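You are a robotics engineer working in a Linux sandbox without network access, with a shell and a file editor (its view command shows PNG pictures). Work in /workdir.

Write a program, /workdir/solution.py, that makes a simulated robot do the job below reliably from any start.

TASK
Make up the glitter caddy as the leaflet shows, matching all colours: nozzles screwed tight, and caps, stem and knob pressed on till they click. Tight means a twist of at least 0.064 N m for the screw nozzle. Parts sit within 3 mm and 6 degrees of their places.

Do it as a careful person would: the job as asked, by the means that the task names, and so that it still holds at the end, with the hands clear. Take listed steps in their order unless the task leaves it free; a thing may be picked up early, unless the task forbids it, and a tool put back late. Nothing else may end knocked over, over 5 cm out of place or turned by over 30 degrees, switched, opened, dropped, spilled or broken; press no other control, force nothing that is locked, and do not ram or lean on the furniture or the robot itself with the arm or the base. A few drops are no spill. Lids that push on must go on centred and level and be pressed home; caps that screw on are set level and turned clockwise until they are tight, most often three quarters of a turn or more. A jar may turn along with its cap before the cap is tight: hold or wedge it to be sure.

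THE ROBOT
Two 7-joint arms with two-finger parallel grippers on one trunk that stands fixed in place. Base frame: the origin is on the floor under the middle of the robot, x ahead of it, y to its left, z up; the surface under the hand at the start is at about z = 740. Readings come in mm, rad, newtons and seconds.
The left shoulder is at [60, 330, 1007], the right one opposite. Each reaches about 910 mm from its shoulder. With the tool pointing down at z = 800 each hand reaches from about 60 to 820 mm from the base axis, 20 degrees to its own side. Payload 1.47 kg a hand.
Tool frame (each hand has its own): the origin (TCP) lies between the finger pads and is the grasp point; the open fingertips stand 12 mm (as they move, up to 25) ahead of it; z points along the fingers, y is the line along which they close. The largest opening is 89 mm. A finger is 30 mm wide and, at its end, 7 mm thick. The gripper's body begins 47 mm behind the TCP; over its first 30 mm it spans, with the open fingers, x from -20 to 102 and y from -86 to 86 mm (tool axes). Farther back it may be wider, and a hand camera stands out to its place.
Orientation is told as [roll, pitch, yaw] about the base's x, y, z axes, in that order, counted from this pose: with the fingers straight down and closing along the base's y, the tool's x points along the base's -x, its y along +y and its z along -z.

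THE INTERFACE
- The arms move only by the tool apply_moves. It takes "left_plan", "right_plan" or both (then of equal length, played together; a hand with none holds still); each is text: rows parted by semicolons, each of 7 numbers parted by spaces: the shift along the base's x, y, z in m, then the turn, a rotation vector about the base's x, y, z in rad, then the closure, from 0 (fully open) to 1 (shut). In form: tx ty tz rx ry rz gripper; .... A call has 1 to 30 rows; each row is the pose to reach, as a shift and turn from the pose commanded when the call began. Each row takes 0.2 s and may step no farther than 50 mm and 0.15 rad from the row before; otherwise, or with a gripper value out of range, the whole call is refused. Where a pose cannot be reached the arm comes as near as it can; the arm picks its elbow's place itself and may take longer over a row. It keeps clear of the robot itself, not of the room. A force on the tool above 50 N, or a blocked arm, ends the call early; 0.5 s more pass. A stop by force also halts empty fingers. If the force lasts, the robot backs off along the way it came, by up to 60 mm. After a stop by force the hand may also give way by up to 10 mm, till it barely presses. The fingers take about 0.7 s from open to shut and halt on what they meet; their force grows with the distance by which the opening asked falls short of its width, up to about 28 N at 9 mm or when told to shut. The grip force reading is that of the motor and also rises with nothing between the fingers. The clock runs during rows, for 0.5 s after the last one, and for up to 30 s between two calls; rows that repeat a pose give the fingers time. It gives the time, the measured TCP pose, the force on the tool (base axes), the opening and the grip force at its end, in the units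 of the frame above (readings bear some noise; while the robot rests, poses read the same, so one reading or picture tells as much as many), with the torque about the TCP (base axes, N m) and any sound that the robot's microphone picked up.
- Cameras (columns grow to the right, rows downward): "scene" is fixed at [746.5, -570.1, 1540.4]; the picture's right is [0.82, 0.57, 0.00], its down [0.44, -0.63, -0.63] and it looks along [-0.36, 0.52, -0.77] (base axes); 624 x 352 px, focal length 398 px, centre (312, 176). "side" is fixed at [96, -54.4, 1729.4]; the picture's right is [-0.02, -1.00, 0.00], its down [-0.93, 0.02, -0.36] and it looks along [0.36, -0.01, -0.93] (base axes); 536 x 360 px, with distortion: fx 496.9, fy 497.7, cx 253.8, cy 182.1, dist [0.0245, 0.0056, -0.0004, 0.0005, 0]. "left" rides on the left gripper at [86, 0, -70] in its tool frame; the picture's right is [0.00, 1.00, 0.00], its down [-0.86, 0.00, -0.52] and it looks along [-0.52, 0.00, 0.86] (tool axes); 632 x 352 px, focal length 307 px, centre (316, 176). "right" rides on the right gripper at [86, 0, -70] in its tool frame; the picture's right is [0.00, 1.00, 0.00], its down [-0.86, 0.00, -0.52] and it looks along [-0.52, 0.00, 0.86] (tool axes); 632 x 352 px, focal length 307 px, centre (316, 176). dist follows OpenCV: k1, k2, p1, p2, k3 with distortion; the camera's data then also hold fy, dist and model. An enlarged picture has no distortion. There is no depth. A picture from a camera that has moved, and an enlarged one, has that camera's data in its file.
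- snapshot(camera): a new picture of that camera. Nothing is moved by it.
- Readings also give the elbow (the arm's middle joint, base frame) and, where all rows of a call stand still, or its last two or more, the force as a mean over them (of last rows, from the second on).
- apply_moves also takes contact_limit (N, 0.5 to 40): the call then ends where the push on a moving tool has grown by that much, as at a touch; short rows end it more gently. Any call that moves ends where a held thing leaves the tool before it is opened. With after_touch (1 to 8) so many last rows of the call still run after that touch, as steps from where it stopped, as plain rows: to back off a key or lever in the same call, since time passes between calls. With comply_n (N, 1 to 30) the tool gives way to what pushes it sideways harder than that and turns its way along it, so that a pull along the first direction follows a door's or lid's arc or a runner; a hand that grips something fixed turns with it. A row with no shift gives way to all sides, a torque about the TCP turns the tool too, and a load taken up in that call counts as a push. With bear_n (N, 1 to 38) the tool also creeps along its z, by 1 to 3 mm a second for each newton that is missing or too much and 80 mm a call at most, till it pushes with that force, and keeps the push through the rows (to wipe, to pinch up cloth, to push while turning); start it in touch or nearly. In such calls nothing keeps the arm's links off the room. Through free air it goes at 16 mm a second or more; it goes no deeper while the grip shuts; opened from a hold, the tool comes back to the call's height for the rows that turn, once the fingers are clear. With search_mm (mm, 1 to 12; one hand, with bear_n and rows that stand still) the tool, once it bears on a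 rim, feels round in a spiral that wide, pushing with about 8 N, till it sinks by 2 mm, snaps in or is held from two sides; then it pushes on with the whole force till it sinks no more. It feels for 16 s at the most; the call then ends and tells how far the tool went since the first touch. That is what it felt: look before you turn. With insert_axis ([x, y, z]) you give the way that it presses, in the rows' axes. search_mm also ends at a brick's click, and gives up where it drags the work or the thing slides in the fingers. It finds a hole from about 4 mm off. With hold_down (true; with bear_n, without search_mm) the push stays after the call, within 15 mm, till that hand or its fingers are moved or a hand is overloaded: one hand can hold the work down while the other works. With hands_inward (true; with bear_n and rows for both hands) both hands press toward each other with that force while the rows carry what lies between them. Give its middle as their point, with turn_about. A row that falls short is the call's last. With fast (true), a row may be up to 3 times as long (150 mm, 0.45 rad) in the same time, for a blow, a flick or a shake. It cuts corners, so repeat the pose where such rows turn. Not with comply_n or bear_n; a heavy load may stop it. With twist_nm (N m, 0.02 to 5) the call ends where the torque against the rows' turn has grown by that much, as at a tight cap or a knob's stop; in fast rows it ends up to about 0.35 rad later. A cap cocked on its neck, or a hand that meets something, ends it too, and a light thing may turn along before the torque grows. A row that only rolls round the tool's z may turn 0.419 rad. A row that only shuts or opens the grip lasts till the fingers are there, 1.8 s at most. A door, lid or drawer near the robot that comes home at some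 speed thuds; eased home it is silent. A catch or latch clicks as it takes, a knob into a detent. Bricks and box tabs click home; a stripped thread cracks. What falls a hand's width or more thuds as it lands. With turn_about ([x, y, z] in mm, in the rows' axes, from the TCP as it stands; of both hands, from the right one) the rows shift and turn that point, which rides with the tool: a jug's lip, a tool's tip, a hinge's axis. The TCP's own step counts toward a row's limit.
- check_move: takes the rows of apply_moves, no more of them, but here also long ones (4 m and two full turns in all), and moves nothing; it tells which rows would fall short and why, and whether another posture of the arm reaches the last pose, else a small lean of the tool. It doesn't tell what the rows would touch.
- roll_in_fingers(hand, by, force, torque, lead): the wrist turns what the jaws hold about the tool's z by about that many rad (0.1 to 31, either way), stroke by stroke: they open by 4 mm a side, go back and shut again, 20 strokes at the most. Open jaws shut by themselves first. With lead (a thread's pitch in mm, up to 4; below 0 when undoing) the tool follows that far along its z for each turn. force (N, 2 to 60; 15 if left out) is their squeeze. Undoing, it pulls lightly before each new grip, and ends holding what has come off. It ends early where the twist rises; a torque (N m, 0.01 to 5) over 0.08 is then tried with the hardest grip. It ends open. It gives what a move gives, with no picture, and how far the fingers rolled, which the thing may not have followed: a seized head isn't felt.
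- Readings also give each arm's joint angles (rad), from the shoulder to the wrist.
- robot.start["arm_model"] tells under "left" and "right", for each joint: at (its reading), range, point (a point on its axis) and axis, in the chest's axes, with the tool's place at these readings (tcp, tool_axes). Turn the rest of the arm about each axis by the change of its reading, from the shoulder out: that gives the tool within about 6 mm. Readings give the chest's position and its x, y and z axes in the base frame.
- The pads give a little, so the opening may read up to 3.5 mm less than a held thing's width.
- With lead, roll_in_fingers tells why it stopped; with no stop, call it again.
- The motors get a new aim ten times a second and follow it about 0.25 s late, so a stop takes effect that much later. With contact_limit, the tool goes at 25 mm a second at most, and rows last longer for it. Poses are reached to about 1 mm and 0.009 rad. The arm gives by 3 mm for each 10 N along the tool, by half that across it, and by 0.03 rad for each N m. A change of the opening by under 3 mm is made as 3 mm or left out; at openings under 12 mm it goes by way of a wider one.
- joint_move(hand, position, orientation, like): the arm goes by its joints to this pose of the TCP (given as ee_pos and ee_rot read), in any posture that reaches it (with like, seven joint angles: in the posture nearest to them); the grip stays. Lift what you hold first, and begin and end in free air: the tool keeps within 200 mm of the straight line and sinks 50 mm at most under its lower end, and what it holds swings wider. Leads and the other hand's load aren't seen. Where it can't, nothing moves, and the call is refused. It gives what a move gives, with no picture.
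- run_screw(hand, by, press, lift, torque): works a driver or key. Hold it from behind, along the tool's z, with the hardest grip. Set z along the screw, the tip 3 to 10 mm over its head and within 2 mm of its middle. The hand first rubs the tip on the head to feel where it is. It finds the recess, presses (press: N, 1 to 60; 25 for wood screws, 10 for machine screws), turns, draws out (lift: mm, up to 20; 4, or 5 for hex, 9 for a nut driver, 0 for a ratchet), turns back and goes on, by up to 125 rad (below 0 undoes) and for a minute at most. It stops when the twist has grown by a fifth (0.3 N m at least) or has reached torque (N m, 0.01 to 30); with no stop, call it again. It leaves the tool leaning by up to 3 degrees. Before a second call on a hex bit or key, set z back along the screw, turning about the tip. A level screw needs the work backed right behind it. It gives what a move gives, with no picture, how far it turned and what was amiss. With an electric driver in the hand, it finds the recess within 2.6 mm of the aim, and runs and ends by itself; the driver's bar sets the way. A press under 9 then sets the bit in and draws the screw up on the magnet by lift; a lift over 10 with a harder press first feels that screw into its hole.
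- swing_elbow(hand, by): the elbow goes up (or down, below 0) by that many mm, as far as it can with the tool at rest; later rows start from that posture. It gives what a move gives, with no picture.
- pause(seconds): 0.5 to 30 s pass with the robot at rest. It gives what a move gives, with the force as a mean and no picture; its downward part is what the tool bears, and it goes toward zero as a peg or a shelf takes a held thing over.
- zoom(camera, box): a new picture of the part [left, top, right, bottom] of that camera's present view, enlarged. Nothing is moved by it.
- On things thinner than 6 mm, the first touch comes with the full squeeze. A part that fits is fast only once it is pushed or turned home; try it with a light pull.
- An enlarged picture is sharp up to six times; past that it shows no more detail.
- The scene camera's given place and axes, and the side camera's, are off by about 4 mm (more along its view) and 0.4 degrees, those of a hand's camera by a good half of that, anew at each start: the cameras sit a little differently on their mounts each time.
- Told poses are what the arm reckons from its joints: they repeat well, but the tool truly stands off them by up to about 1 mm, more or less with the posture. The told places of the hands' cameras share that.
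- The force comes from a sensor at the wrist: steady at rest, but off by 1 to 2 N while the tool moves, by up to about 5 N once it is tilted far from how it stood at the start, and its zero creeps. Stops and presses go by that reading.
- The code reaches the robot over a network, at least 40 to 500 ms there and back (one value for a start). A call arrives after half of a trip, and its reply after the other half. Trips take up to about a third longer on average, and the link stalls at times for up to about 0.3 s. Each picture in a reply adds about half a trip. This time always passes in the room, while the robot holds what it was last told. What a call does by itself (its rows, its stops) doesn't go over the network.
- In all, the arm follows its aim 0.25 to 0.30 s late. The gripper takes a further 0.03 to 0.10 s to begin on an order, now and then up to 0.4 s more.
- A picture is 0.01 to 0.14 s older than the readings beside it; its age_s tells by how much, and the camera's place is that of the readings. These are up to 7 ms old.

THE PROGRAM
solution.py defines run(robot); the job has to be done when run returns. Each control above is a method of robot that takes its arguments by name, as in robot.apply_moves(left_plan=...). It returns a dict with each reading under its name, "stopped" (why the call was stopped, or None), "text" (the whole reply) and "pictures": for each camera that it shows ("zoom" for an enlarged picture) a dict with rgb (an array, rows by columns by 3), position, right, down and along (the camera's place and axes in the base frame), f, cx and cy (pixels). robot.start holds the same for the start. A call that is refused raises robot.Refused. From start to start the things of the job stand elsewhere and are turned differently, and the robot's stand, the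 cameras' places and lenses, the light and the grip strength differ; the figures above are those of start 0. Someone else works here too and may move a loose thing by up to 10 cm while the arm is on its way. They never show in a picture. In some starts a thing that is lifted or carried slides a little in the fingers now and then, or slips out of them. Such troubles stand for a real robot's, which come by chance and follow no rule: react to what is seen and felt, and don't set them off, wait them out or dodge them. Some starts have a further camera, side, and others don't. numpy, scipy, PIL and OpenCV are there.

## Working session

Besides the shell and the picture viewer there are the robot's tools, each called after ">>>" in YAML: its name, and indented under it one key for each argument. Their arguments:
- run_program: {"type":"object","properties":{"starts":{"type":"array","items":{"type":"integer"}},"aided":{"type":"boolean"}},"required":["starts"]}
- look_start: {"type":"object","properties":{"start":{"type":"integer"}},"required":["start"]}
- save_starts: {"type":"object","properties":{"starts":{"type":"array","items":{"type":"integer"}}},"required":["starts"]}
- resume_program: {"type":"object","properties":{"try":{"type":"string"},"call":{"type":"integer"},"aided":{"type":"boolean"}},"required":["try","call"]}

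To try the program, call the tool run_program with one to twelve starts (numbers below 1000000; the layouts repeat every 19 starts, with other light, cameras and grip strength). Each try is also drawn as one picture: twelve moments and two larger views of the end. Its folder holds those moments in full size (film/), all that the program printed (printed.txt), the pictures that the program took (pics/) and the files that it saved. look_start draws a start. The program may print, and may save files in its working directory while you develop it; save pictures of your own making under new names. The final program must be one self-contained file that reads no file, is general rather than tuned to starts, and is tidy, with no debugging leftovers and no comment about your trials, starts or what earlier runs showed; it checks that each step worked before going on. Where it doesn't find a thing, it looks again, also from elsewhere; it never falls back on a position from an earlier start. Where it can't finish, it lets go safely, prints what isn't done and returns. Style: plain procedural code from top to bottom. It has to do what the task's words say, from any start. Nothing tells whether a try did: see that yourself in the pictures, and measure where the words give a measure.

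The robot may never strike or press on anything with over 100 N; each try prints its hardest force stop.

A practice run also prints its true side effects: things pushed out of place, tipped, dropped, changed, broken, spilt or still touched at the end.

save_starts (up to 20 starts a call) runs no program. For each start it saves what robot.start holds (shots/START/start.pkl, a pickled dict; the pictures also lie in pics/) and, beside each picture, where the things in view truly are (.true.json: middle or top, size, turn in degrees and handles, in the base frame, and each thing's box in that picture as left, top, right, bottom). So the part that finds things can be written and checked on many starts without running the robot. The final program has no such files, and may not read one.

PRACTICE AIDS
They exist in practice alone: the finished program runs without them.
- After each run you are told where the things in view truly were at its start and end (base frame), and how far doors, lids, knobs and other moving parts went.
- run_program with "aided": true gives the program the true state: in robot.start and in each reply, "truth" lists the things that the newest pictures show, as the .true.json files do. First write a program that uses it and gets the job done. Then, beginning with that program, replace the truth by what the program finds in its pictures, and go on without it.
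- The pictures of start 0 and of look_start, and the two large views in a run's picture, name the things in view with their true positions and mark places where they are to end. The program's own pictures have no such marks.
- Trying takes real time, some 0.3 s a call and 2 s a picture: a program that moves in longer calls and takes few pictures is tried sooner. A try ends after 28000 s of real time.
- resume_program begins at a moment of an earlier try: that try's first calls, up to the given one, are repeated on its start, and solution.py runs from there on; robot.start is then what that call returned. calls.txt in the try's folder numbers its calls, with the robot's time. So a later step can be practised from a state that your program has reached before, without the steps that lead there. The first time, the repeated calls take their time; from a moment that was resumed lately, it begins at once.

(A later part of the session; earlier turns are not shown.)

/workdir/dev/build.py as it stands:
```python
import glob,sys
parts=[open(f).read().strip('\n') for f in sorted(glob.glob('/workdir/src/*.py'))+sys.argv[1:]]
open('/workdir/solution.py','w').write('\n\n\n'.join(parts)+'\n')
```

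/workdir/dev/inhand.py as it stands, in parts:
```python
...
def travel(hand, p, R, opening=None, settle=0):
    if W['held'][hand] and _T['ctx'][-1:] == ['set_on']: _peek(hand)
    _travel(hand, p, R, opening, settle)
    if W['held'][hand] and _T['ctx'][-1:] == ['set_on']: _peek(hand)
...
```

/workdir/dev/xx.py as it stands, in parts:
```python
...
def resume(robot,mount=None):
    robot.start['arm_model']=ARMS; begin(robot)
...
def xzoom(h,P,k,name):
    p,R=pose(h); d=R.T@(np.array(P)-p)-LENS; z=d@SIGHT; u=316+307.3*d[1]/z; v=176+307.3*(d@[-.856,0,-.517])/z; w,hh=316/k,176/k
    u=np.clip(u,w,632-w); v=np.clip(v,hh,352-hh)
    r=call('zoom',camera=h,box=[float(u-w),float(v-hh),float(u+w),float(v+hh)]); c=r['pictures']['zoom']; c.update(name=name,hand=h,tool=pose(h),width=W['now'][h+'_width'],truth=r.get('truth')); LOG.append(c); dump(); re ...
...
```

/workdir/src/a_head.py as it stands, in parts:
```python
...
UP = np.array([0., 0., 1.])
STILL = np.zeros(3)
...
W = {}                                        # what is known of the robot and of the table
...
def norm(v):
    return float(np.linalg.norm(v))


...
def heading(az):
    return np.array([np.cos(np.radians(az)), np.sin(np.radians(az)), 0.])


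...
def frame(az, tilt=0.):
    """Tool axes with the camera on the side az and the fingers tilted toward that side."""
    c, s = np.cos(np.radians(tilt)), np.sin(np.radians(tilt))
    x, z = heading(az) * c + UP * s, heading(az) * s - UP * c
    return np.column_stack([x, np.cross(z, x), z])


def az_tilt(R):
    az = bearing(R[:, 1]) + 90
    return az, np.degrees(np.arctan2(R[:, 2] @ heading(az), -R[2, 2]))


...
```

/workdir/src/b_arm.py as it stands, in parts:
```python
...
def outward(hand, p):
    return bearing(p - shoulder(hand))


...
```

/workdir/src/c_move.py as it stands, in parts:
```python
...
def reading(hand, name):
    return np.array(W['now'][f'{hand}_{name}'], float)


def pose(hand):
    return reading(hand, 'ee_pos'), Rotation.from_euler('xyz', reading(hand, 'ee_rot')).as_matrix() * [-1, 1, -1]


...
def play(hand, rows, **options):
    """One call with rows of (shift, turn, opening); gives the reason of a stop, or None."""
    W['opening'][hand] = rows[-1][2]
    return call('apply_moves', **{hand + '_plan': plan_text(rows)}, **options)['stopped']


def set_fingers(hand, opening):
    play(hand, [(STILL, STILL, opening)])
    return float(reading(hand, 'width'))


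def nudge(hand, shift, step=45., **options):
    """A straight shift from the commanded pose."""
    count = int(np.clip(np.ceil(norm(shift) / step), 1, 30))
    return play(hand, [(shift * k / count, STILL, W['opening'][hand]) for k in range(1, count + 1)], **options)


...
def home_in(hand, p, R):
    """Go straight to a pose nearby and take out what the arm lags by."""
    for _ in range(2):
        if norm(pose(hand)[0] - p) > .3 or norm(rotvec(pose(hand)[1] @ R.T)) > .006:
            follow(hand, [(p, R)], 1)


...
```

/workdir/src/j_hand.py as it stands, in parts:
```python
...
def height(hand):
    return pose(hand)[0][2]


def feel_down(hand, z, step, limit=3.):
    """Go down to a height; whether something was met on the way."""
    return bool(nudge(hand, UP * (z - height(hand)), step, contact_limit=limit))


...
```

View /tmp/m.png

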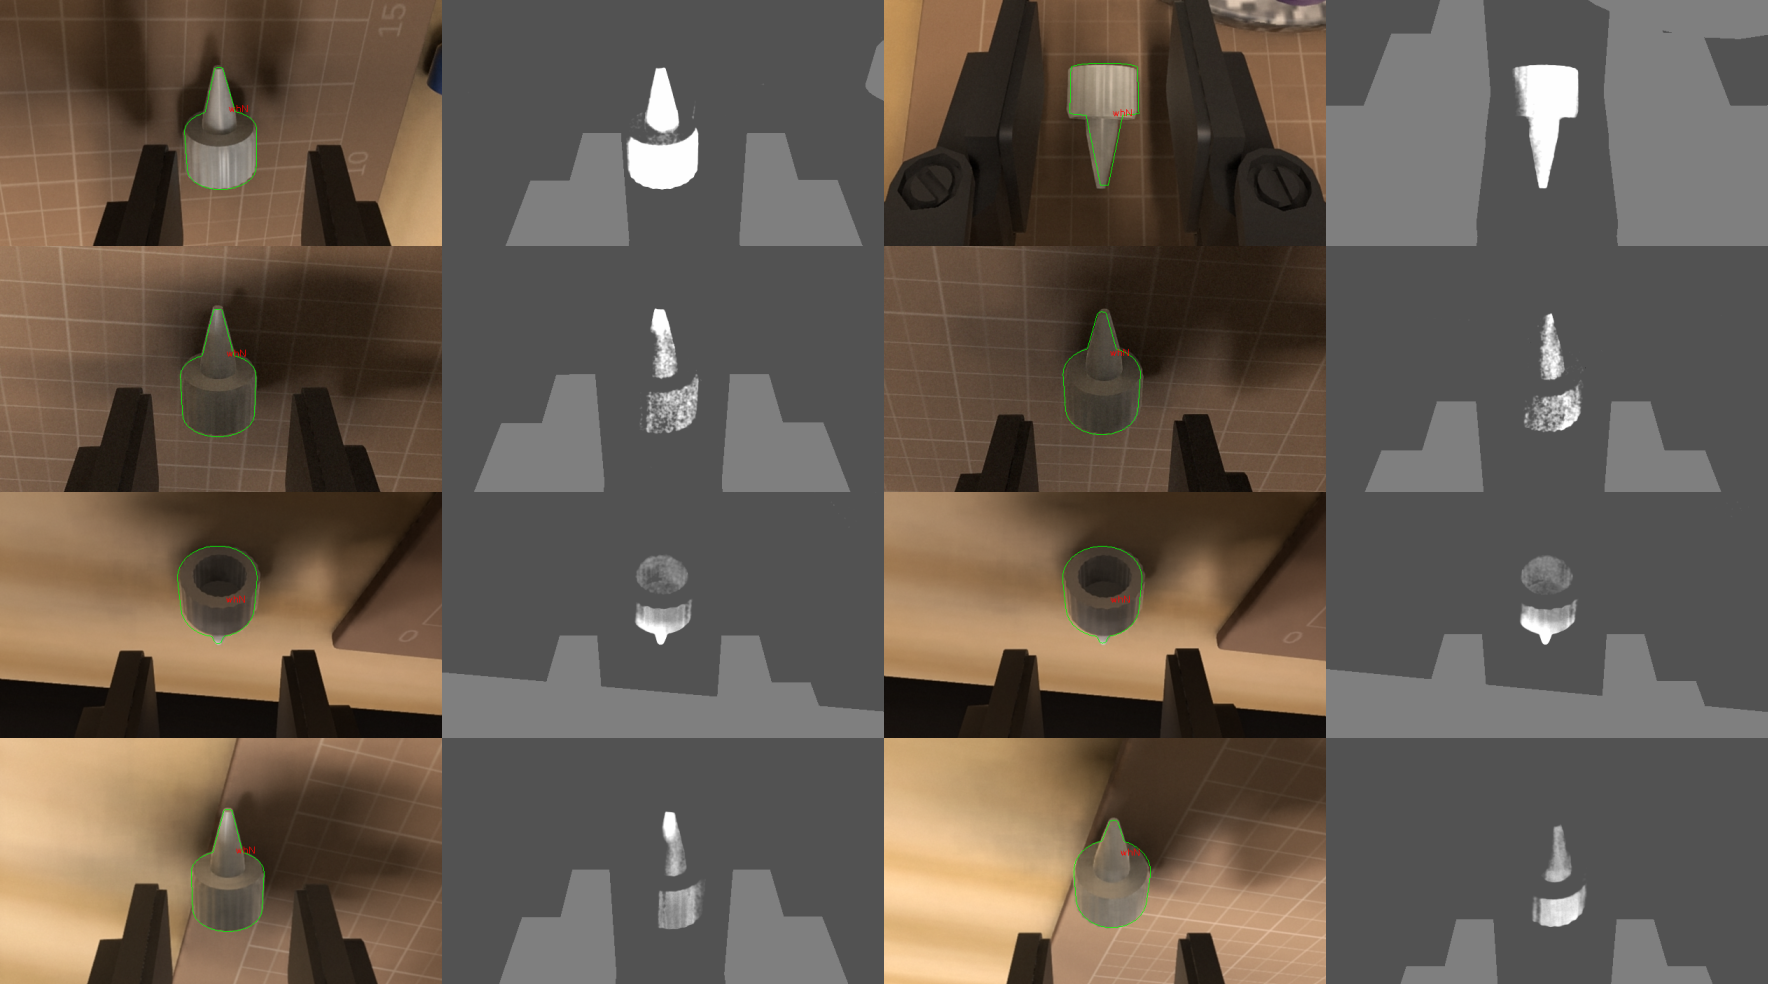

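```bash
cd /workdir; ls runs | sed 's/_start.*//' | sort | uniq -c | tr '\n' ' '; echo; grep -l search_mm runs/*/solution.py | head; grep -l roll_in_fingers runs/*/solution.py | head; ls dev; sed -n '115,162p' runs/025_start60/trace.txt | cut -c1-170; sed -n '316,346p' runs/025_start60/calls.txt
```

```text
      1 002       1 003       1 004       4 005       1 006       1 007       1 008       1 009       1 010       1 011       1 012       1 013       1 014       1 015       1 016       1 017       1 018       1 019       1 020       1 021      10 022       9 023      12 024       4 025 
arms.py
base0.py
build.py
cal1.py
cal2.py
e1.py
e10.py
e11.py
e12.py
e13.py
e14.py
e15.py
e2.py
e3.py
e4.py
e5.py
e6.py
e7.py
e8.py
e9.py
fit0.py
inhand.py
k.py
kin0.py
lay19.pkl
lay20.pkl
lay21.pkl
lay22.pkl
lay23.pkl
lay24.pkl
lay25.pkl
lay26.pkl
lay27.pkl
lay28.pkl
lay29.pkl
lay31.pkl
lay33.pkl
lay34.pkl
lay35.pkl
lay36.pkl
lay37.pkl
lay38.pkl
lay39.pkl
lay40.pkl
lay44.pkl
lay45.pkl
lay49.pkl
lay51.pkl
lay53.pkl
lay55.pkl
lay56.pkl
lib.py
mount0.npy
mounts.pkl
ortho.py
par.sh
showlog.py
t1.py
t10.py
t11.py
t12.py
t13.py
t14.py
t15.py
t16.py
t17.py
t18.py
t19.py
t2.py
t20.py
t21.py
t22.py
t3.py
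t4.py
t5.py
t6.py
t7.py
t8.py
t9.py
trace.py
x0.py
xx.py
  535.2 #316   screw_tight green
  535.2 #316    check_caddy left
  541.2 #321      caddy [490.6  90.3 334.4] [('caddy', [490.0, 90.0, 762.0], -90.0, 0)]
  548.1 #323      . l conta=3.00 [445.4  58.8 848.8] F [-0.3  0.   0.3] Tz0.010 w 30.2  
  551.5 #326       . l  [445.1  58.7 848.9] F [-0.1 -0.5  0.3] Tz0.010 w 19.1  
  552.9 #327       . l bear_=11.00 [446.3  57.5 848.7] F [-2.4  1.3 12.2] Tz0.012 w 19.1  
  558.9 #328       . l bear_=11.00 twist=0.06 [446.3  59.3 846.1] F [-0.5  2.1  7.5] Tz-0.001 w 19.1  
  563.3 #330    = stroke (4.91,2.60,False) 
  566.8 #333       . l  [445.1  58.6 847.1] F [0.  0.2 0.6] Tz0.020 w 19.1  
  568.1 #334       . l bear_=11.00 [445.5  58.4 847. ] F [-4.3  2.3 13.1] Tz0.020 w 19.1  
  574.1 #335       . l bear_=11.00 twist=0.06 [446.6  59.  844.8] F [-1.6  2.6  9.3] Tz0.001 w 19.1  
  578.7 #337    = stroke (4.90,2.20,False) 
  582.2 #340       . l  [444.8  58.9 846. ] F [-0.4  0.2  0. ] Tz0.010 w 19.1  
  583.5 #341       . l bear_=11.00 [445.7  57.6 846.2] F [-3.3  1.4 12.4] Tz0.001 w 19.1  
  589.6 #342       . l bear_=11.00 twist=0.06 [446.2  58.8 843.8] F [-2.1  2.9 11.9] Tz0.003 w 19.1  
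  594.1 #344    = stroke (4.91,2.40,False) 
  597.5 #347       . l  [444.7  60.1 844.3] F [0.1 0.  0.2] Tz-0.000 w 19.1  
  598.8 #348       . l bear_=11.00 [446.1  58.8 844.2] F [-3.2  1.8 12.4] Tz-0.001 w 19.1  
  604.0 #349       . l bear_=11.00 twist=0.06 [447.1  59.6 842.3] F [-0.7  2.8 10. ] Tz0.020 w 19.1  
  608.5 #351    = stroke (4.90,1.90,False) 
  611.9 #354       . l  [445.3  59.9 843.2] F [-0.2 -0.1  0.2] Tz-0.000 w 19.1  
  613.2 #355       . l bear_=11.00 [446.5  58.5 843.1] F [-3.6  1.8 12.8] Tz0.000 w 19.1  
  619.2 #356       . l bear_=11.00 twist=0.06 [447.2  59.3 840.8] F [-0.6  2.8  9.4] Tz-0.009 w 19.1  
  623.7 #358    = stroke (4.91,2.30,False) 
  627.1 #361       . l  [444.5  59.1 841.9] F [ 0.1  0.1 -0.1] Tz0.001 w 19.1  
  628.4 #362       . l bear_=11.00 [446.2  57.8 842.1] F [-3.2  2.  12.6] Tz0.012 w 19.1  
  633.0 #363       . l bear_=11.00 twist=0.06 [446.7  59.7 840.1] F [-0.8  2.   9.1] Tz-0.000 w 19.1  
  637.6 #365    = stroke (4.90,2.00,False) 
  641.0 #368       . l  [444.4  58.7 840.7] F [ 0.2 -0.1  0.1] Tz0.001 w 19.1  
  642.4 #369       . l bear_=11.00 [445.9  57.8 840.5] F [-2.8  1.9 12.6] Tz0.012 w 19.1  
  648.5 #370       . l bear_=11.00 twist=0.06 [446.7  58.7 839. ] F [0.1 2.3 9.4] Tz0.011 w 19.4  
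  652.9 #372    = stroke (4.90,1.50,False) 
  656.4 #375       . l  [444.7  59.8 839.2] F [0.1 0.3 0.1] Tz0.010 w 19.1  
  657.8 #376       . l bear_=11.00 [446.4  58.6 839.2] F [-3.4  2.  12.9] Tz0.011 w 19.1  
  660.8 #377       . l bear_=11.00 twist=0.06 [445.9  60.  838.5] F [ 0.2 -0.5  0.6] Tz0.010 w 19.1 STOP stopped in row 9 (left hand): the torque grew by the amount asked
  664.1 #379    = stroke (2.38,0.70,True) 
  667.6 #382       . l  [445.4  59.6 839.1] F [-0.2  0.1 -0.2] Tz-0.000 w 18.7  
  668.9 #383       . l bear_=11.00 [446.6  58.4 838.8] F [-2.5  1.3 11.9] Tz0.019 w 18.7  
  670.2 #384       . l bear_=11.00 [447.4  57.3 839.1] F [-2.3  1.6 10.5] Tz-0.019 w 18.7  
  671.6 #385       . l bear_=11.00 [448.1  57.  839.1] F [-4.5  2.  12.4] Tz-0.020 w 18.7  
  672.9 #386       . l bear_=11.00 [449.   56.6 839.2] F [-2.9  1.1 10.9] Tz-0.009 w 18.7  
  674.3 #387       . l bear_=11.00 [449.6  55.5 839.1] F [-3.2  2.1 11.4] Tz0.002 w 18.7  
  675.6 #388       . l bear_=11.00 [450.5  54.9 839.4] F [-4.5  2.1 11.3] Tz-0.010 w 18.7  
  677.0 #389       . l bear_=11.00 [451.1  54.4 839.3] F [-4.   1.8 11.9] Tz-0.010 w 18.7  
  678.3 #390       . l bear_=11.00 [451.8  54.  839.1] F [-6.8  3.4 12.1] Tz-0.031 w 18.7  
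  681.5 #391       . l bear_=11.00 twist=0.09 [451.8  53.6 838.9] F [-0.3 -0.1  0.1] Tz0.008 w 19.1 STOP stopped in row 6 (left hand): the torque grew by the amount asked
  683.9 #393    = stroke (0.19,0.20,True) 
  685.2 #394  fit nozzle yellow
316 535.2 s apply_moves
317 536.1 s apply_moves
318 537.1 s apply_moves
319 539.5 s joint_move
320 541.2 s apply_moves
321 541.4 s zoom
322 544.8 s apply_moves
323 548.1 s apply_moves
324 549.3 s apply_moves
325 550.4 s apply_moves
326 551.5 s apply_moves
327 552.9 s apply_moves
328 558.9 s apply_moves
329 560.2 s apply_moves
330 563.3 s apply_moves
331 564.5 s apply_moves
332 565.6 s apply_moves
333 566.8 s apply_moves
334 568.1 s apply_moves
335 574.1 s apply_moves
336 575.5 s apply_moves
337 578.7 s apply_moves
338 579.9 s apply_moves
339 581.0 s apply_moves
340 582.2 s apply_moves
341 583.5 s apply_moves
342 589.6 s apply_moves
343 591.0 s apply_moves
344 594.1 s apply_moves
345 595.2 s apply_moves
346 596.3 s apply_moves
```

```bash
cd /workdir; grep -l "search_mm\|roll_in" dev/*.py runs/*/calls.txt runs/*/*.py 2>/dev/null| head; grep -n "search_mm\|roll_in" dev/e*.py | head -20; cat dev/xx.py; head -c 600 dev/arms.py; sed -n '196,268p' runs/025_start61/trace.txt | cut -c1-170
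```

```text
import pickle
np.set_printoptions(precision=2,suppress=True,linewidth=200)
LOG=[]
def resume(robot,mount=None):
    robot.start['arm_model']=ARMS; begin(robot)
def sh(h,tag=''):
    r=W['now']; print(tag,r['time_s'],r[h+'_ee_pos'],'F',r[h+'_contact_force'],'T',r[h+'_ft_torque'],'w',r[h+'_width'],'q',r[h+'_joint angles'],[l[:200] for l in r['text'].split('\n') if not l.startswith(('left_','right_','chest','time_s','left joints','right joints'))],flush=True)
def xzoom(h,P,k,name):
    p,R=pose(h); d=R.T@(np.array(P)-p)-LENS; z=d@SIGHT; u=316+307.3*d[1]/z; v=176+307.3*(d@[-.856,0,-.517])/z; w,hh=316/k,176/k
    u=np.clip(u,w,632-w); v=np.clip(v,hh,352-hh)
    r=call('zoom',camera=h,box=[float(u-w),float(v-hh),float(u+w),float(v+hh)]); c=r['pictures']['zoom']; c.update(name=name,hand=h,tool=pose(h),width=W['now'][h+'_width'],truth=r.get('truth')); LOG.append(c); dump(); return c
def dump(): pickle.dump(LOG,open('log.pkl','wb'))
ARMS= {'left': {'at': [1.03027, -0.18867, -0.50283, 1.95267, -0.09198, 1.35438, -2.58658], 'range': [[-3.05433, 3.05433], [-2.02458, 2.05949], [-3.05433, 3.05433], [-0.05236, 3.15905], [-3.05433, 3.05433], [-1.65806, 3.10669], [-3.05433, 3.05433]], 'point': [[60.0, 330.0, 0.0], [60.0, 330.0, 0.0], [31.7, 377.1, 287.8], [76.7, 351.4, 296.4], [378.9, 172.6, 298.6], [378.9, 172.6, 298.6], [443.5, 132.4, 201.7]], 'axis': [[0.0, 0.0, -1.0], [0.8574, 0.5146, 0.0], [0.0965, -0.1608, -0.9823], [0.5077, 0.8568, -0.0904], [-0.8304, 0.5146, 0.2136], [0.5266, 0.8501, -0.0006], [-0.0006, 0.0011, 1.0]], 'sl  732.6 #480      . r conta=3.00 [ 476.2 -342.5  773.7] F [-0.8 -0.9 -0.4] Tz0.003 w 30.0  
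  733.6 #481      . r  [ 476.1 -342.5  773.7] F [-0.9 -0.8 -0.3] Tz0.002 w 19.6  
  734.9 #482   set_on right
  734.9 #483      held [ 476.  -336.1  780. ] [('nozzle', [476.0, -335.0, 780.0], 0.0, 90)]
  743.2 #488      held [ 440.6 -114.1  852.3] [('nozzle', [441.0, -113.0, 852.0], 71.0, 1)]
  748.0 #491      . r conta=3.00 [444.3 -96.3 842.6] F [-0.8 -0.6  0. ] Tz0.006 w 19.2 STOP stopped in row 7 (right hand): the force on the tool changed by as much as was
  749.1 #492     . r  [444.3 -96.4 842.6] F [-0.8 -0.5 -0.1] Tz-0.001 w 30.4  
  750.5 #493   screw_tight yellow
  750.5 #493    check_caddy right
  755.6 #498     find_caddy right
  763.6 #503      caddy [440.7 -59.3 329.7] [('caddy', [441.0, -59.0, 762.0], -90.0, 0)]
  774.4 #507      . r conta=3.00 [ 440.4 -114.4  848.3] F [-0.8 -0.9 -0.4] Tz0.010 w 30.4  
  775.4 #508       . r  [ 440.8 -113.9  848.7] F [-0.7 -1.   0. ] Tz0.020 w 19.2  
  776.6 #509       . r bear_=11.00 [ 442.  -113.1  848.4] F [-3.1 -1.7 12. ] Tz0.010 w 18.8  
  781.1 #510       . r bear_=11.00 twist=0.06 [ 442.1 -112.2  846.3] F [-3.3 -0.8 10.1] Tz0.000 w 18.8  
  785.4 #512    = stroke (4.91,2.10,False) 
  788.4 #515       . r  [ 440.7 -114.3  847. ] F [-0.4 -0.5 -0.5] Tz0.018 w 19.2  
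  789.7 #516       . r bear_=11.00 [ 441.9 -113.4  846.3] F [-3.1 -2.2 11.6] Tz0.020 w 19.2  
  792.4 #517       . r bear_=11.00 twist=0.06 [ 442.  -112.9  845.6] F [-1.2 -0.9  0. ] Tz0.020 w 19.2 STOP stopped in row 8 (right hand): the torque grew by the amount a
  795.5 #519    = stroke (2.21,0.70,True) 
  795.5 #519    !! screw_tight the yellow nozzle sits askew
  795.5 #519   free_hands
  796.7 #520   screw_tight yellow
  796.7 #520    check_caddy right
  799.4 #522     find_caddy right
  807.8 #527      caddy [440.9 -59.1 334.2] [('caddy', [441.0, -59.0, 762.0], -90.0, 0)]
  819.0 #531      . r conta=3.00 [ 444.8 -114.   846. ] F [-1.2 -0.8 -0.5] Tz0.020 w 29.3  
  822.0 #534       . r  [ 445.  -113.9  846.4] F [-1.  -0.6 -0.7] Tz0.020 w 19.2  
  823.3 #535       . r bear_=11.00 [ 447.2 -112.8  846.6] F [-3.2 -3.3 13.4] Tz0.030 w 19.2  
  825.0 #536       . r bear_=11.00 twist=0.06 [ 445.6 -114.7  846.2] F [-1.5 -1.1  0.4] Tz0.020 w 19.2 STOP stopped in row 4 (right hand): the torque grew by the amount a
  827.3 #538    = stroke (0.72,0.40,True) 
  827.3 #538    !! screw_tight the yellow nozzle sits askew
  827.3 #538   free_hands
  828.5 #539   screw_tight yellow
  828.5 #539    check_caddy right
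  831.2 #541      caddy [440.8 -58.9 329.7] [('caddy', [441.0, -59.0, 762.0], -90.0, 0)]
  838.3 #545      . r conta=3.00 [ 440.9 -114.1  845.3] F [-1.2 -0.7 -0.9] Tz0.020 w 29.3  
  841.4 #548       . r  [ 440.  -113.8  845.9] F [-1.3 -1.  -0.4] Tz0.020 w 19.2  
  842.6 #549       . r bear_=11.00 [ 442.1 -112.6  845.9] F [-2.6 -1.6 11. ] Tz0.030 w 19.2  
  848.1 #550       . r bear_=11.00 twist=0.06 [ 441.5 -113.2  843.9] F [-3.9 -3.2 10.6] Tz0.010 w 19.2  
  852.3 #552    = stroke (4.90,2.00,False) 
  855.4 #555       . r  [ 441.  -113.3  845.1] F [-1.3 -1.1 -0.4] Tz0.031 w 19.2  
  856.6 #556       . r bear_=11.00 [ 443.5 -112.9  845.1] F [-2.9 -1.5 11.4] Tz0.030 w 19.2  
  860.6 #557       . r bear_=11.00 twist=0.06 [ 442.4 -112.4  842.9] F [-4.1 -1.  10.2] Tz0.020 w 19.2  
  864.9 #559    = stroke (4.90,2.20,False) 
  868.0 #562       . r  [ 440.7 -113.8  843.7] F [-1.3 -1.1 -0.4] Tz0.021 w 19.2  
  869.2 #563       . r bear_=11.00 [ 442.3 -112.5  843.4] F [-4.1 -2.  12.3] Tz0.021 w 18.8  
  873.2 #564       . r bear_=11.00 twist=0.06 [ 442.3 -113.2  841.6] F [-3.5 -3.6 10.8] Tz0.010 w 18.8  
  877.5 #566    = stroke (4.90,1.80,False) 
  880.8 #569       . r  [ 439.9 -114.5  842.6] F [-1.  -1.  -0.4] Tz0.029 w 19.6  
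  882.0 #570       . r bear_=11.00 [ 441.1 -112.9  842.1] F [-4.9 -1.7 12.8] Tz0.010 w 19.2  
  886.0 #571       . r bear_=11.00 twist=0.06 [ 442.2 -114.2  840.5] F [-2.6 -4.  10.7] Tz0.000 w 19.2  
  890.3 #573    = stroke (4.91,1.60,False) 
  893.6 #576       . r  [ 441.2 -114.7  841.9] F [-1.1 -0.8 -0.4] Tz0.031 w 19.6  
  894.8 #577       . r bear_=11.00 [ 442.9 -112.6  841.2] F [-4.3 -1.8 12.4] Tz0.010 w 19.2  
  899.3 #578       . r bear_=11.00 twist=0.06 [ 442.2 -113.4  839.2] F [-2.5 -2.2 10.5] Tz-0.000 w 19.2  
  903.5 #580    = stroke (4.91,2.00,False) 
  906.6 #583       . r  [ 441.1 -113.7  840.4] F [-1.1 -0.9  0.1] Tz0.031 w 19.6  
  907.9 #584       . r bear_=11.00 [ 442.8 -112.7  839.8] F [-3.8 -1.8 12. ] Tz0.030 w 19.2  
  912.1 #585       . r bear_=11.00 twist=0.06 [ 442.9 -113.   838.3] F [-1.2 -1.1  0. ] Tz0.020 w 19.2 STOP stopped in row 13 (right hand): the torque grew by the amount 
  916.1 #587    = stroke (4.33,1.50,True) 
  919.2 #590       . r  [ 440.9 -113.9  838.6] F [-1.1 -0.6  0. ] Tz0.030 w 19.2  
  920.5 #591       . r bear_=11.00 [ 442.3 -112.6  838. ] F [-3.1 -1.8 10.8] Tz0.040 w 19.2  
  921.7 #592       . r bear_=11.00 [ 443.8 -112.1  838.2] F [-2.8 -1.8  9.6] Tz0.030 w 19.2  
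  922.9 #593       . r bear_=11.00 [ 444.1 -111.8  838.2] F [-3.3 -1.8 11.7] Tz0.021 w 19.2  
  924.1 #594       . r bear_=11.00 [ 445.  -111.2  838.4] F [-3.9 -1.4 10.9] Tz0.021 w 19.2  
  925.4 #595       . r bear_=11.00 [ 446.1 -110.6  838.4] F [-5.9 -2.7 13.3] Tz0.030 w 19.2  
  926.6 #596       . r bear_=11.00 [ 446.7 -110.5  838.6] F [-4.8 -2.4 11.7] Tz0.039 w 19.2  
  927.8 #597       . r bear_=11.00 [ 448.2 -110.1  838.6] F [-5.7 -2.1 12. ] Tz0.028 w 19.2  
  929.1 #598       . r bear_=11.00 [ 448.7 -109.7  838.5] F [-7.7 -3.1 12.5] Tz0.046 w 19.2  
  931.4 #599       . r bear_=11.00 twist=0.09 [ 449.8 -109.8  838. ] F [-1.9 -1.2  0.6] Tz0.047 w 18.8 STOP stopped in row 7 (right hand): the torque grew by the amount a
  933.5 #601    = stroke (0.21,0.50,True) 
  934.7 #602  fit nozzle red
```

```bash
cd /workdir; for d in runs/022_start19 runs/023_start31 runs/024_start38 runs/024_start56 runs/025_start60 runs/025_start61 runs/025_start63; do echo $d $(stat -c '%y' $d/solution.py $d/pics/000_left.png $d/film.png $d/printed.txt| cut -c12-19) $(tail -1 $d/calls.txt); done; ls -l --time-style=full-iso runs/025_start60/W_* | cut -c30-200 | head -30; ls -l --time-style=full-iso solution.py; nproc; free -g
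```

```text
runs/022_start19 01:50:03 00:00:00 00:00:00 01:53:17 73 86.3 s zoom
runs/023_start31 01:57:54 00:00:00 00:00:00 02:00:30 55 79.1 s zoom
runs/024_start38 02:43:34 00:00:00 00:00:00 03:11:47 166 286.6 s zoom
runs/024_start56 02:43:50 00:00:00 00:00:00 03:10:35 170 276.4 s zoom
runs/025_start60 04:01:37 00:00:00 00:00:00 06:24:28 1754 2960.6 s joint_move
runs/025_start61 04:01:37 00:00:00 00:00:00 05:20:04 941 1451.2 s joint_move
runs/025_start63 04:01:38 00:00:00 00:00:00 05:12:06 753 1155.9 s joint_move
 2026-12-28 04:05:47.270170181 +0000 runs/025_start60/W_0060_green_bottle.pkl
 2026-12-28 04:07:52.042398705 +0000 runs/025_start60/W_0088_yellow_bottle.pkl
 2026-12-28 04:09:44.997894057 +0000 runs/025_start60/W_0118_red_bottle.pkl
 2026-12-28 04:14:24.545369255 +0000 runs/025_start60/W_0172_white_bottle.pkl
 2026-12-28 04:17:57.143145756 +0000 runs/025_start60/W_0204_purple_bottle.pkl
 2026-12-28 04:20:33.971497228 +0000 runs/025_start60/W_0236_blue_bottle.pkl
 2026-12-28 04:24:28.007538604 +0000 runs/025_start60/W_0279_green_nozzle.pkl
 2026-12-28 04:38:10.516510729 +0000 runs/025_start60/W_0394_yellow_nozzle.pkl
 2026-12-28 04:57:52.640560589 +0000 runs/025_start60/W_0615_red_nozzle.pkl
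 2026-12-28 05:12:46.150085696 +0000 runs/025_start60/W_0723_white_nozzle.pkl
 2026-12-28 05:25:27.900003321 +0000 runs/025_start60/W_0859_purple_nozzle.pkl
 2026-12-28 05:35:05.101823008 +0000 runs/025_start60/W_0979_blue_nozzle.pkl
 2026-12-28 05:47:22.616685857 +0000 runs/025_start60/W_1136_green_cap.pkl
 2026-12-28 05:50:04.127025110 +0000 runs/025_start60/W_1183_yellow_cap.pkl
 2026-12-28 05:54:18.797700505 +0000 runs/025_start60/W_1248_red_cap.pkl
 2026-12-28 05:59:23.022745313 +0000 runs/025_start60/W_1313_white_cap.pkl
 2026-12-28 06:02:27.266514615 +0000 runs/025_start60/W_1362_purple_cap.pkl
 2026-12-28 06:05:42.608727074 +0000 runs/025_start60/W_1413_blue_cap.pkl
 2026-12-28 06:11:11.297934751 +0000 runs/025_start60/W_1497_wood_stem.pkl
 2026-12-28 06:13:00.054235959 +0000 runs/025_start60/W_1527_pink_knob.pkl
-rw-r--r-- 1 agent agent 76332 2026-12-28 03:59:09.753169455 +0000 solution.py
2
               total        used        free      shared  buff/cache   available
Mem:               3           0           3           0           0           3
Swap:              0           0           0
```

```bash
cd /workdir; for d in runs/0{06,07,08,09,10,11,12,13,14,15,16,17,18,19,20,21}_*; do echo $d $(tail -1 $d/calls.txt) $(head -1 $d/calls.txt); done; cat dev/e12.py | head -60; tail -40 runs/015_start0/printed.txt | cut -c1-260
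```

```text
runs/006_start0 35 49.2 s apply_moves 1 5.9 s joint_move
runs/007_start0 51 66.3 s zoom 1 5.9 s joint_move
runs/008_start0 69 98.4 s snapshot 1 5.9 s joint_move
runs/009_start0 109 178.0 s zoom 1 5.9 s joint_move
runs/010_start0 121 196.4 s zoom 1 5.9 s joint_move
runs/011_start0 135 213.8 s zoom 1 5.9 s joint_move
runs/012_start0 130 208.7 s apply_moves 1 5.9 s joint_move
runs/013_start0 133 212.5 s apply_moves 1 5.9 s joint_move
runs/014_start0 135 219.6 s apply_moves 1 5.9 s joint_move
runs/015_start0 44 61.8 s zoom 1 5.9 s joint_move
runs/016_start0 44 59.0 s zoom 1 5.9 s joint_move
runs/017_start0 138 225.2 s joint_move 1 5.9 s joint_move
runs/018_start0 191 299.3 s joint_move 1 5.9 s joint_move
runs/019_start0 244 364.8 s zoom 1 5.9 s joint_move
runs/020_start0 263 384.3 s zoom 1 5.9 s joint_move
runs/021_start0 310 435.3 s zoom 1 5.9 s joint_move
def tr(P,d=25): 
    return [(t['name'],t['centre'],t['tilt']) for t in W['now'].get('truth',[]) if norm(np.array(t['centre'][:2])-P[:2])<d]
def press(h,top,az):
    nudge(h,UP*45); set_fingers(h,0); R=frame(az); travel(h,top+UP*(24.4+12),R,0); xzoom(h,top,3,'before press')
    nudge(h,-UP*25,2,contact_limit=3); sh(h,'touch'); W['clicks']=0
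    d=-UP-heading(outward(h,top))*.35
    for k in range(12):
        nudge(h,d*3); sh(h,f'p{k}')
        if W['clicks'] or reading(h,'contact_force')[2]>42: break
    xzoom(h,top,3,'pressed'); print(tr(top))
    nudge(h,d*2); sh(h,'more'); k+=1.7
    nudge(h,-d*3*k); sh(h,'back'); nudge(h,UP*30); W['clicks']=0; sh(h,'up')
def run(robot):
    resume(robot); h='left'; W['wall']=-690
    base=np.array([410.5,-134.9,753.5]); a=np.array([.788,.615,0])
    R=frame(218); travel(h,base+7*a+UP*(24.3-6+30),R,32); nudge(h,-UP*30,3,contact_limit=3); sh(h,'down'); print(set_fingers(h,0))
    inb=pose(h)[1].T@(base-pose(h)[0]); xzoom(h,base,3.5,'gripped')
    base=np.array([400,130,753.5]); a=heading(60); R=frame(240)
    travel(h,base-R@inb+UP*10,R); nudge(h,-UP*14,2,contact_limit=2); sh(h,'laid'); set_fingers(h,30); nudge(h,UP*40)
    R=frame(240,60); A=base+6*a+UP*(-7.5+1.5); p=A-R@[-15,0,24.6]
    travel(h,p+UP*30,R,30,2); xzoom(h,base+10*a,4,'pre'); print(tr(base))
    nudge(h,-UP*30,3,contact_limit=3); sh(h,'down'); print(set_fingers(h,0)); inb=pose(h)[1].T@(base-pose(h)[0]); print(inb)
    top=np.array([540.5,-44.8,841.5]); R=frame(50,-30)
    travel(h,top+UP*6-R@inb,R,settle=2); xzoom(h,top+UP*5,3,'over'); print(tr(top))
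    nudge(h,-UP*28,1.5,contact_limit=2); sh(h,'on'); print('base z',pose(h)[0]+R@inb); xzoom(h,top-UP*5,3,'on')
    set_fingers(h,27); xzoom(h,top-UP*5,3,'released'); print(tr(top))
    press(h,top+UP*6,0)
    p,R=aim(top-UP*10,50,170,-30); travel(h,p,R,89,2); xzoom(h,top-UP*10,3,'done'); print(tr(top))
    S0=np.array([345.5,29.5,746]); R=frame(0)
    travel(h,S0+UP*125+UP*30,R,34,2); xzoom(h,S0+UP*100,2,'stem'); nudge(h,-UP*47,5,contact_limit=3); print(set_fingers(h,0)); sh(h,'stem gripped'); xzoom(h,S0+UP*60,1.6,'stem gripped')
    for k in range(3): nudge(h,UP*6); sh(h,'lift')
    nudge(h,UP*20,contact_limit=20); sh(h,'lift'); xzoom(h,S0+UP*60,2,'lifted')
    H=np.array([492.7,-17.5,776]); travel(h,H+UP*(108+12),R,settle=2,floor=965); xzoom(h,H,4,'over hub')
    nudge(h,-UP*26,1.5,contact_limit=3); sh(h,'stem down'); xzoom(h,H,4,'in hub')
    d=-UP-heading(outward(h,H))*.35
    for k in range(4): nudge(h,d*2.5); sh(h,f's{k}')
    xzoom(h,H,4,'pushed')
down 47.0 [536.1, -26.3, 836.7] F [-1.3, 0.4, 0.0] T [-0.02, -0.1, 0.1] w 19.1 27.6 q7 1.279 ["stopped in row 10 (left hand): the force on the tool changed by as much as was asked; the commanded pose now lies on the row's line, as far along as the tool got"]
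[([539.0, -45.0, 790.0], 132.0, 0), ([539.0, -45.0, 836.0], 99.0, 0)]
open 48.6 [536.8, -27.1, 836.8] F [-0.9, -0.1, -0.3] T [-0.02, -0.11, 0.08] w 30.0 0.1 q7 1.283 []
[([539.0, -45.0, 790.0], 132.0, 0), ([539.0, -45.0, 836.0], 99.0, 0)]
[([539.0, -45.0, 790.0], 132.0, 0), ([539.0, -45.0, 836.0], 99.0, 0)]
grip 55.7 [538.8, -44.9, 848.1] F [-0.1, 0.1, 0.4] T [-0.03, 0.0, 0.0] w 19.1 28.1 q7 2.704 []
bear 57.1 [539.8, -45.1, 847.8] F [-3.8, 3.7, 11.3] T [0.06, 0.14, 0.0] w 19.1 27.6 q7 2.702 []
turn 61.6 [539.8, -45.5, 846.2] F [-2.9, 3.3, 10.6] T [0.1, 0.21, 0.01] w 19.1 27.8 q7 -1.367 []
[([539.0, -45.0, 790.0], 127.0, 1), ([539.0, -46.0, 835.0], -154.0, 1)]
```

```bash
cd /workdir; sed -n '28,44p' runs/015_start0/calls.txt; python - <<'E'
import re
for s in (60,61,62,63):
    cur=None; out={}
    for l in open(f'runs/025_start{s}/trace.txt'):
        if ' fit ' in l: cur=l.split(' fit ')[1].strip()
        m=re.search(r'stroke \(([-\d.]+),([-\d.]+),(\w+)',l)
        if m: out.setdefault(cur,[]).append((float(m[1]),float(m[2]),m[3][0]))
    for k,v in out.items(): print(s,k,'%.1f'%sum(a for a,_,_ in v),' '.join(f'{a:.1f}/{b:.1f}{"*" if c=="T" else ""}' for a,b,c in v))
E
```

```text
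28 42.1 s apply_moves
29 43.5 s apply_moves
30 44.4 s apply_moves
31 47.0 s apply_moves
32 47.1 s zoom
33 48.6 s apply_moves
34 48.7 s zoom
35 49.8 s apply_moves
36 51.8 s apply_moves
37 53.2 s apply_moves
38 53.3 s zoom
39 54.4 s apply_moves
40 55.7 s apply_moves
41 55.8 s zoom
42 57.1 s apply_moves
43 61.6 s apply_moves
44 61.8 s zoom
60 nozzle green 36.9 4.9/2.6 4.9/2.2 4.9/2.4 4.9/1.9 4.9/2.3 4.9/2.0 4.9/1.5 2.4/0.7* 0.2/0.2*
60 nozzle yellow 37.1 4.9/2.2 4.9/1.7 4.9/1.7 4.9/1.7 4.9/1.7 4.9/1.6 4.9/1.9 2.8/1.2* 0.0/0.1*
60 nozzle red 37.1 4.9/1.6 4.9/2.0 4.9/1.8 4.9/2.0 4.9/2.0 4.9/1.4 4.9/1.5 2.8/1.1* 0.1/0.0*
60 nozzle white 37.2 4.9/1.5 4.9/1.7 4.9/1.7 4.9/1.7 4.9/1.7 4.9/1.7 4.9/1.7 2.7/0.8* 0.2/0.2*
60 nozzle purple 37.4 4.9/1.7 4.9/1.9 4.9/1.9 4.9/2.0 4.9/1.6 4.9/1.8 4.9/1.8 3.0/0.5* 0.0/-0.2*
60 nozzle blue 37.1 4.9/2.2 4.9/2.2 4.9/1.9 4.9/1.6 4.9/1.6 4.9/1.4 4.9/1.5 2.7/0.8* 0.1/0.0*
61 nozzle green 37.1 4.9/1.9 4.9/1.9 4.9/2.0 4.9/1.8 4.9/1.8 1.5/0.9* 1.2/0.8 4.9/2.1 4.9/1.7* 0.1/0.0*
61 nozzle yellow 36.9 4.9/2.1 2.2/0.7* 0.7/0.4* 4.9/2.0 4.9/2.2 4.9/1.8 4.9/1.6 4.9/2.0 4.3/1.5* 0.2/0.5*
61 nozzle red 36.8 4.9/2.1 2.8/1.0* 0.7/0.4* 4.9/2.0 4.9/1.9 4.9/1.9 4.9/1.7 4.9/1.8 3.9/1.4* 0.0/0.0*
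62 nozzle green 36.3 4.9/2.9 4.9/2.2 0.8/0.2* 2.2/0.8* 0.5/0.0* 4.9/1.8 4.9/2.0 4.9/2.0 4.9/2.0 3.4/1.5* 0.0/0.1*
62 nozzle yellow 37.1 4.9/2.0 4.9/1.8 4.9/1.7 4.9/1.7 4.9/1.7 4.9/1.5 3.7/1.0* 1.2/0.3 0.5/0.1* 1.2/0.8 1.1/0.2* 0.1/0.0*
62 nozzle red 37.4 4.9/1.8 4.9/1.9 4.9/1.8 4.9/1.7 4.9/1.5 4.9/1.7 4.9/1.7 2.8/1.1* 0.2/0.2*
63 nozzle green 36.6 4.9/2.1 4.9/2.0 4.9/1.9 3.4/1.5* 1.2/0.6 0.7/0.3* 1.2/0.8 4.9/1.9 4.9/1.9 4.9/2.0 0.6/0.2* 0.2/0.3*
63 nozzle yellow 36.8 4.9/2.0 4.0/1.4* 4.9/2.3 2.0/0.9* 4.9/2.6 4.9/2.2 4.9/1.9 0.7/0.3* 1.2/0.4 2.3/1.0* 1.2/0.7 0.6/0.2* 0.3/1.1*
63 nozzle red 37.7 4.9/1.7 4.9/2.0 4.9/1.8 4.9/2.2 4.9/2.0 4.9/1.7 4.9/1.8 3.3/1.0* 0.0/0.0*
```

```bash
cd /workdir; tail -12 runs/016_start0/printed.txt | cut -c1-260; sed -n '28,44p' runs/016_start0/calls.txt | tr '\n' ';'; diff runs/015_start0/solution.py runs/016_start0/solution.py; tail -22 runs/016_start0/solution.py
```

```text
down 47.1 [535.4, -21.8, 836.7] F [-1.1, -0.2, 0.2] T [-0.02, -0.13, 0.11] w 19.1 28.0 q7 1.267 ["stopped in row 11 (left hand): the force on the tool changed by as much as was asked; the commanded pose now lies on the row's line, as far along as the tool got"
[]
open 48.7 [535.5, -21.8, 836.7] F [-1.0, -0.2, -0.3] T [-0.01, -0.12, 0.1] w 30.0 0.1 q7 1.267 []
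[]
[]
grip 55.7 [538.9, -44.4, 847.5] F [0.0, 0.4, 0.1] T [-0.06, -0.01, 0.0] w 19.9 27.9 q7 2.705 []
bear 57.1 [541.2, -44.2, 846.8] F [-0.9, 3.0, 9.2] T [0.09, 0.04, -0.01] w 19.9 28.0 q7 2.707 []
turn 58.9 [541.6, -44.5, 846.9] F [-0.1, 0.1, 0.3] T [-0.03, -0.01, -0.01] w 19.9 28.2 q7 2.019 ['stopped in row 3 (left hand): the torque grew by the amount asked; the commanded pose is now the measured one']
[]
28 42.1 s apply_moves;29 43.5 s apply_moves;30 44.4 s apply_moves;31 47.1 s apply_moves;32 47.2 s zoom;33 48.7 s apply_moves;34 48.8 s zoom;35 50.1 s apply_moves;36 52.1 s apply_moves;37 53.5 s apply_moves;38 53.6 s zoom;39 54.7 s apply_moves;40 55.7 s apply_moves;41 55.8 s zoom;42 57.1 s apply_moves;43 58.9 s apply_moves;44 59.0 s zoom;    R=Ro.from_matrix(M@N.T).as_matrix(); return c['position']-R@[85.7,-.05,-70.38],R
def chk(h,c):
    p,R=camtool(c); q,Q=here(h); print('   cam-cmd',p-q,rotvec(R@Q.T),' read-cmd',pose(h)[0]-q)
def sh(h,tag=''):
    r=S['now']; print(tag,r['time_s'],r[h+'_ee_pos'],'F',r[h+'_contact_force'],'T',r[h+'_ft_torque'],'w',r[h+'_width'],r[h+'_finger_force'],'q7',r[h+'_joint angles'][6],[x[:260] for x in extra(r)],flush=True)
UP=np.array([0,0,1.])
Z=np.zeros(3)
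def tr(r): 
    return [(t['centre'],t['yaw'],t['tilt']) for t in r.get('truth',[]) if abs(t['centre'][0]-539)<30 and abs(t['centre'][1]+44)<30]
def run(robot):
    begin(robot); h='left'; S['arms']=ARMS; S['grip'][h]=1
    off=-2.2 if 'truth' in robot.start else 3.5
    p,R=pose(h); d=np.array([np.cos(np.radians(100)),np.sin(np.radians(100)),0]); N=np.array([539.2,-44.5,820.6])
    go(h,p+off*d,R); go(h,p+off*d+[0,0,-17],R,step=1,contact_limit=3); sh(h,'down'); print(tr(S['now']))
    zoom(h,N+[0,0,10],3,'on neck')
    go(h,here(h)[0],g=cl(30),hold=2); sh(h,'open'); zoom(h,N+[0,0,10],3,'released'); print(tr(S['now']))
    up(h,60); R=frame(120); go(h,N+[0,0,90],R); go(h,N+[0,0,45],R,hold=2); zoom(h,N+[0,0,0],2.5,'above'); print(tr(S['now']))
    go(h,N+[0,0,27.5],R,hold=1); go(h,N+[0,0,27.5],R,g=1); sh(h,'grip'); zoom(h,N+[0,0,-8],2.2,'grip')
    r=rows(h,[(Z,Z,1)]*3,bear_n=10); sh(h,'bear')
    r=rows(h,[(Z,[0,0,-.4*i],1) for i in range(1,12)],bear_n=10,twist_nm=.06); sh(h,f'turn'); print(tr(r))
    zoom(h,N+[0,0,-8],2.2,f'turn')
    dump()
```

```bash
cd /workdir; cat > dev/e16.py <<'E'
def tr(P,d=25):
    return [(t['name'][:8],t['centre'],t['yaw'],t['tilt']) for t in W['now'].get('truth',[]) if norm(np.array(t['centre'][:2])-P[:2])<d]
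def s2(h,tag):
    r=W['now']; print(tag,r['time_s'],pose(h)[0],'az%.1f'%az_tilt(pose(h)[1])[0],'F',reading(h,'contact_force'),'Tz%.3f'%(reading(h,'ft_torque')@pose(h)[1][:,2]),'w',r[h+'_width'],(r['stopped'] or '')[:70],r.get('heard'),flush=True)
def roll(angle,shift,opening):
    n=int(abs(angle)/.41)+1
    return [(shift,-UP*angle*k/n,opening) for k in range(1,n+1)]
def run(robot):
    resume(robot); h='left'; W['wall']=-690; W['opening'][h]=30
    N=np.array([539.2,-44.5,810.5]); p=N+27.5*UP; R=frame(outward(h,N)+142)
    nudge(h,UP*60); travel(h,p+UP*35,R,30,1); feel_down(h,p[2],3); home_in(h,p,R); set_fingers(h,0); s2(h,'grip')
    way=-UP-.35*heading(outward(h,p)); total=0
    for k in range(9):
        st=play(h,[(way*4.2,STILL,0)]+roll(4.9,way*4.2,0),twist_nm=.1 if total<33 else .06); s2(h,'turn')
        angle=np.radians((az_tilt(R)[0]-az_tilt(pose(h)[1])[0]+30)%360-30); total+=angle
        if st: ease=STILL; back=p-pose(h)[0]
        else: ease=-way*4.2-1.5*UP; back=-way*4.2
        play(h,[(ease,STILL,0),(ease,STILL,29),(back,STILL,29)]+roll(-angle,back,29)+[(back,UP*angle,0)]); s2(h,'regrip %.2f'%total)
        xzoom(h,N,2,'x'); print('    ',tr(N))
        if st and total>33: break
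    play(h,[(STILL,STILL,0)]*3,bear_n=11); s2(h,'bear')
    away=heading(outward(h,p))
    for k in range(7):
        n=4 if k==0 else 1
        play(h,[(.3*n*away,np.cross(UP,away)*np.radians(.8*n),0)]*3,bear_n=11,turn_about=[0,0,768-height(h)]); s2(h,'wedge')
        if -reading(h,'contact_force')@away>7: break
    for k in range(10):
        play(h,[(STILL,pose(h)[1][:,2]*.04,0)]*4,bear_n=11); s2(h,'tw')
        if k%2: xzoom(h,N,2,'x'); print('    ',tr(N))
    for k in range(14):
        play(h,[(STILL,-pose(h)[1][:,2]*.05,0)]*4,bear_n=11); s2(h,'undo')
        if k%2: xzoom(h,N,2,'x'); print('    ',tr(N))
E
python dev/build.py dev/arms.py dev/xx.py dev/e16.py
```

```text
(no output)
```

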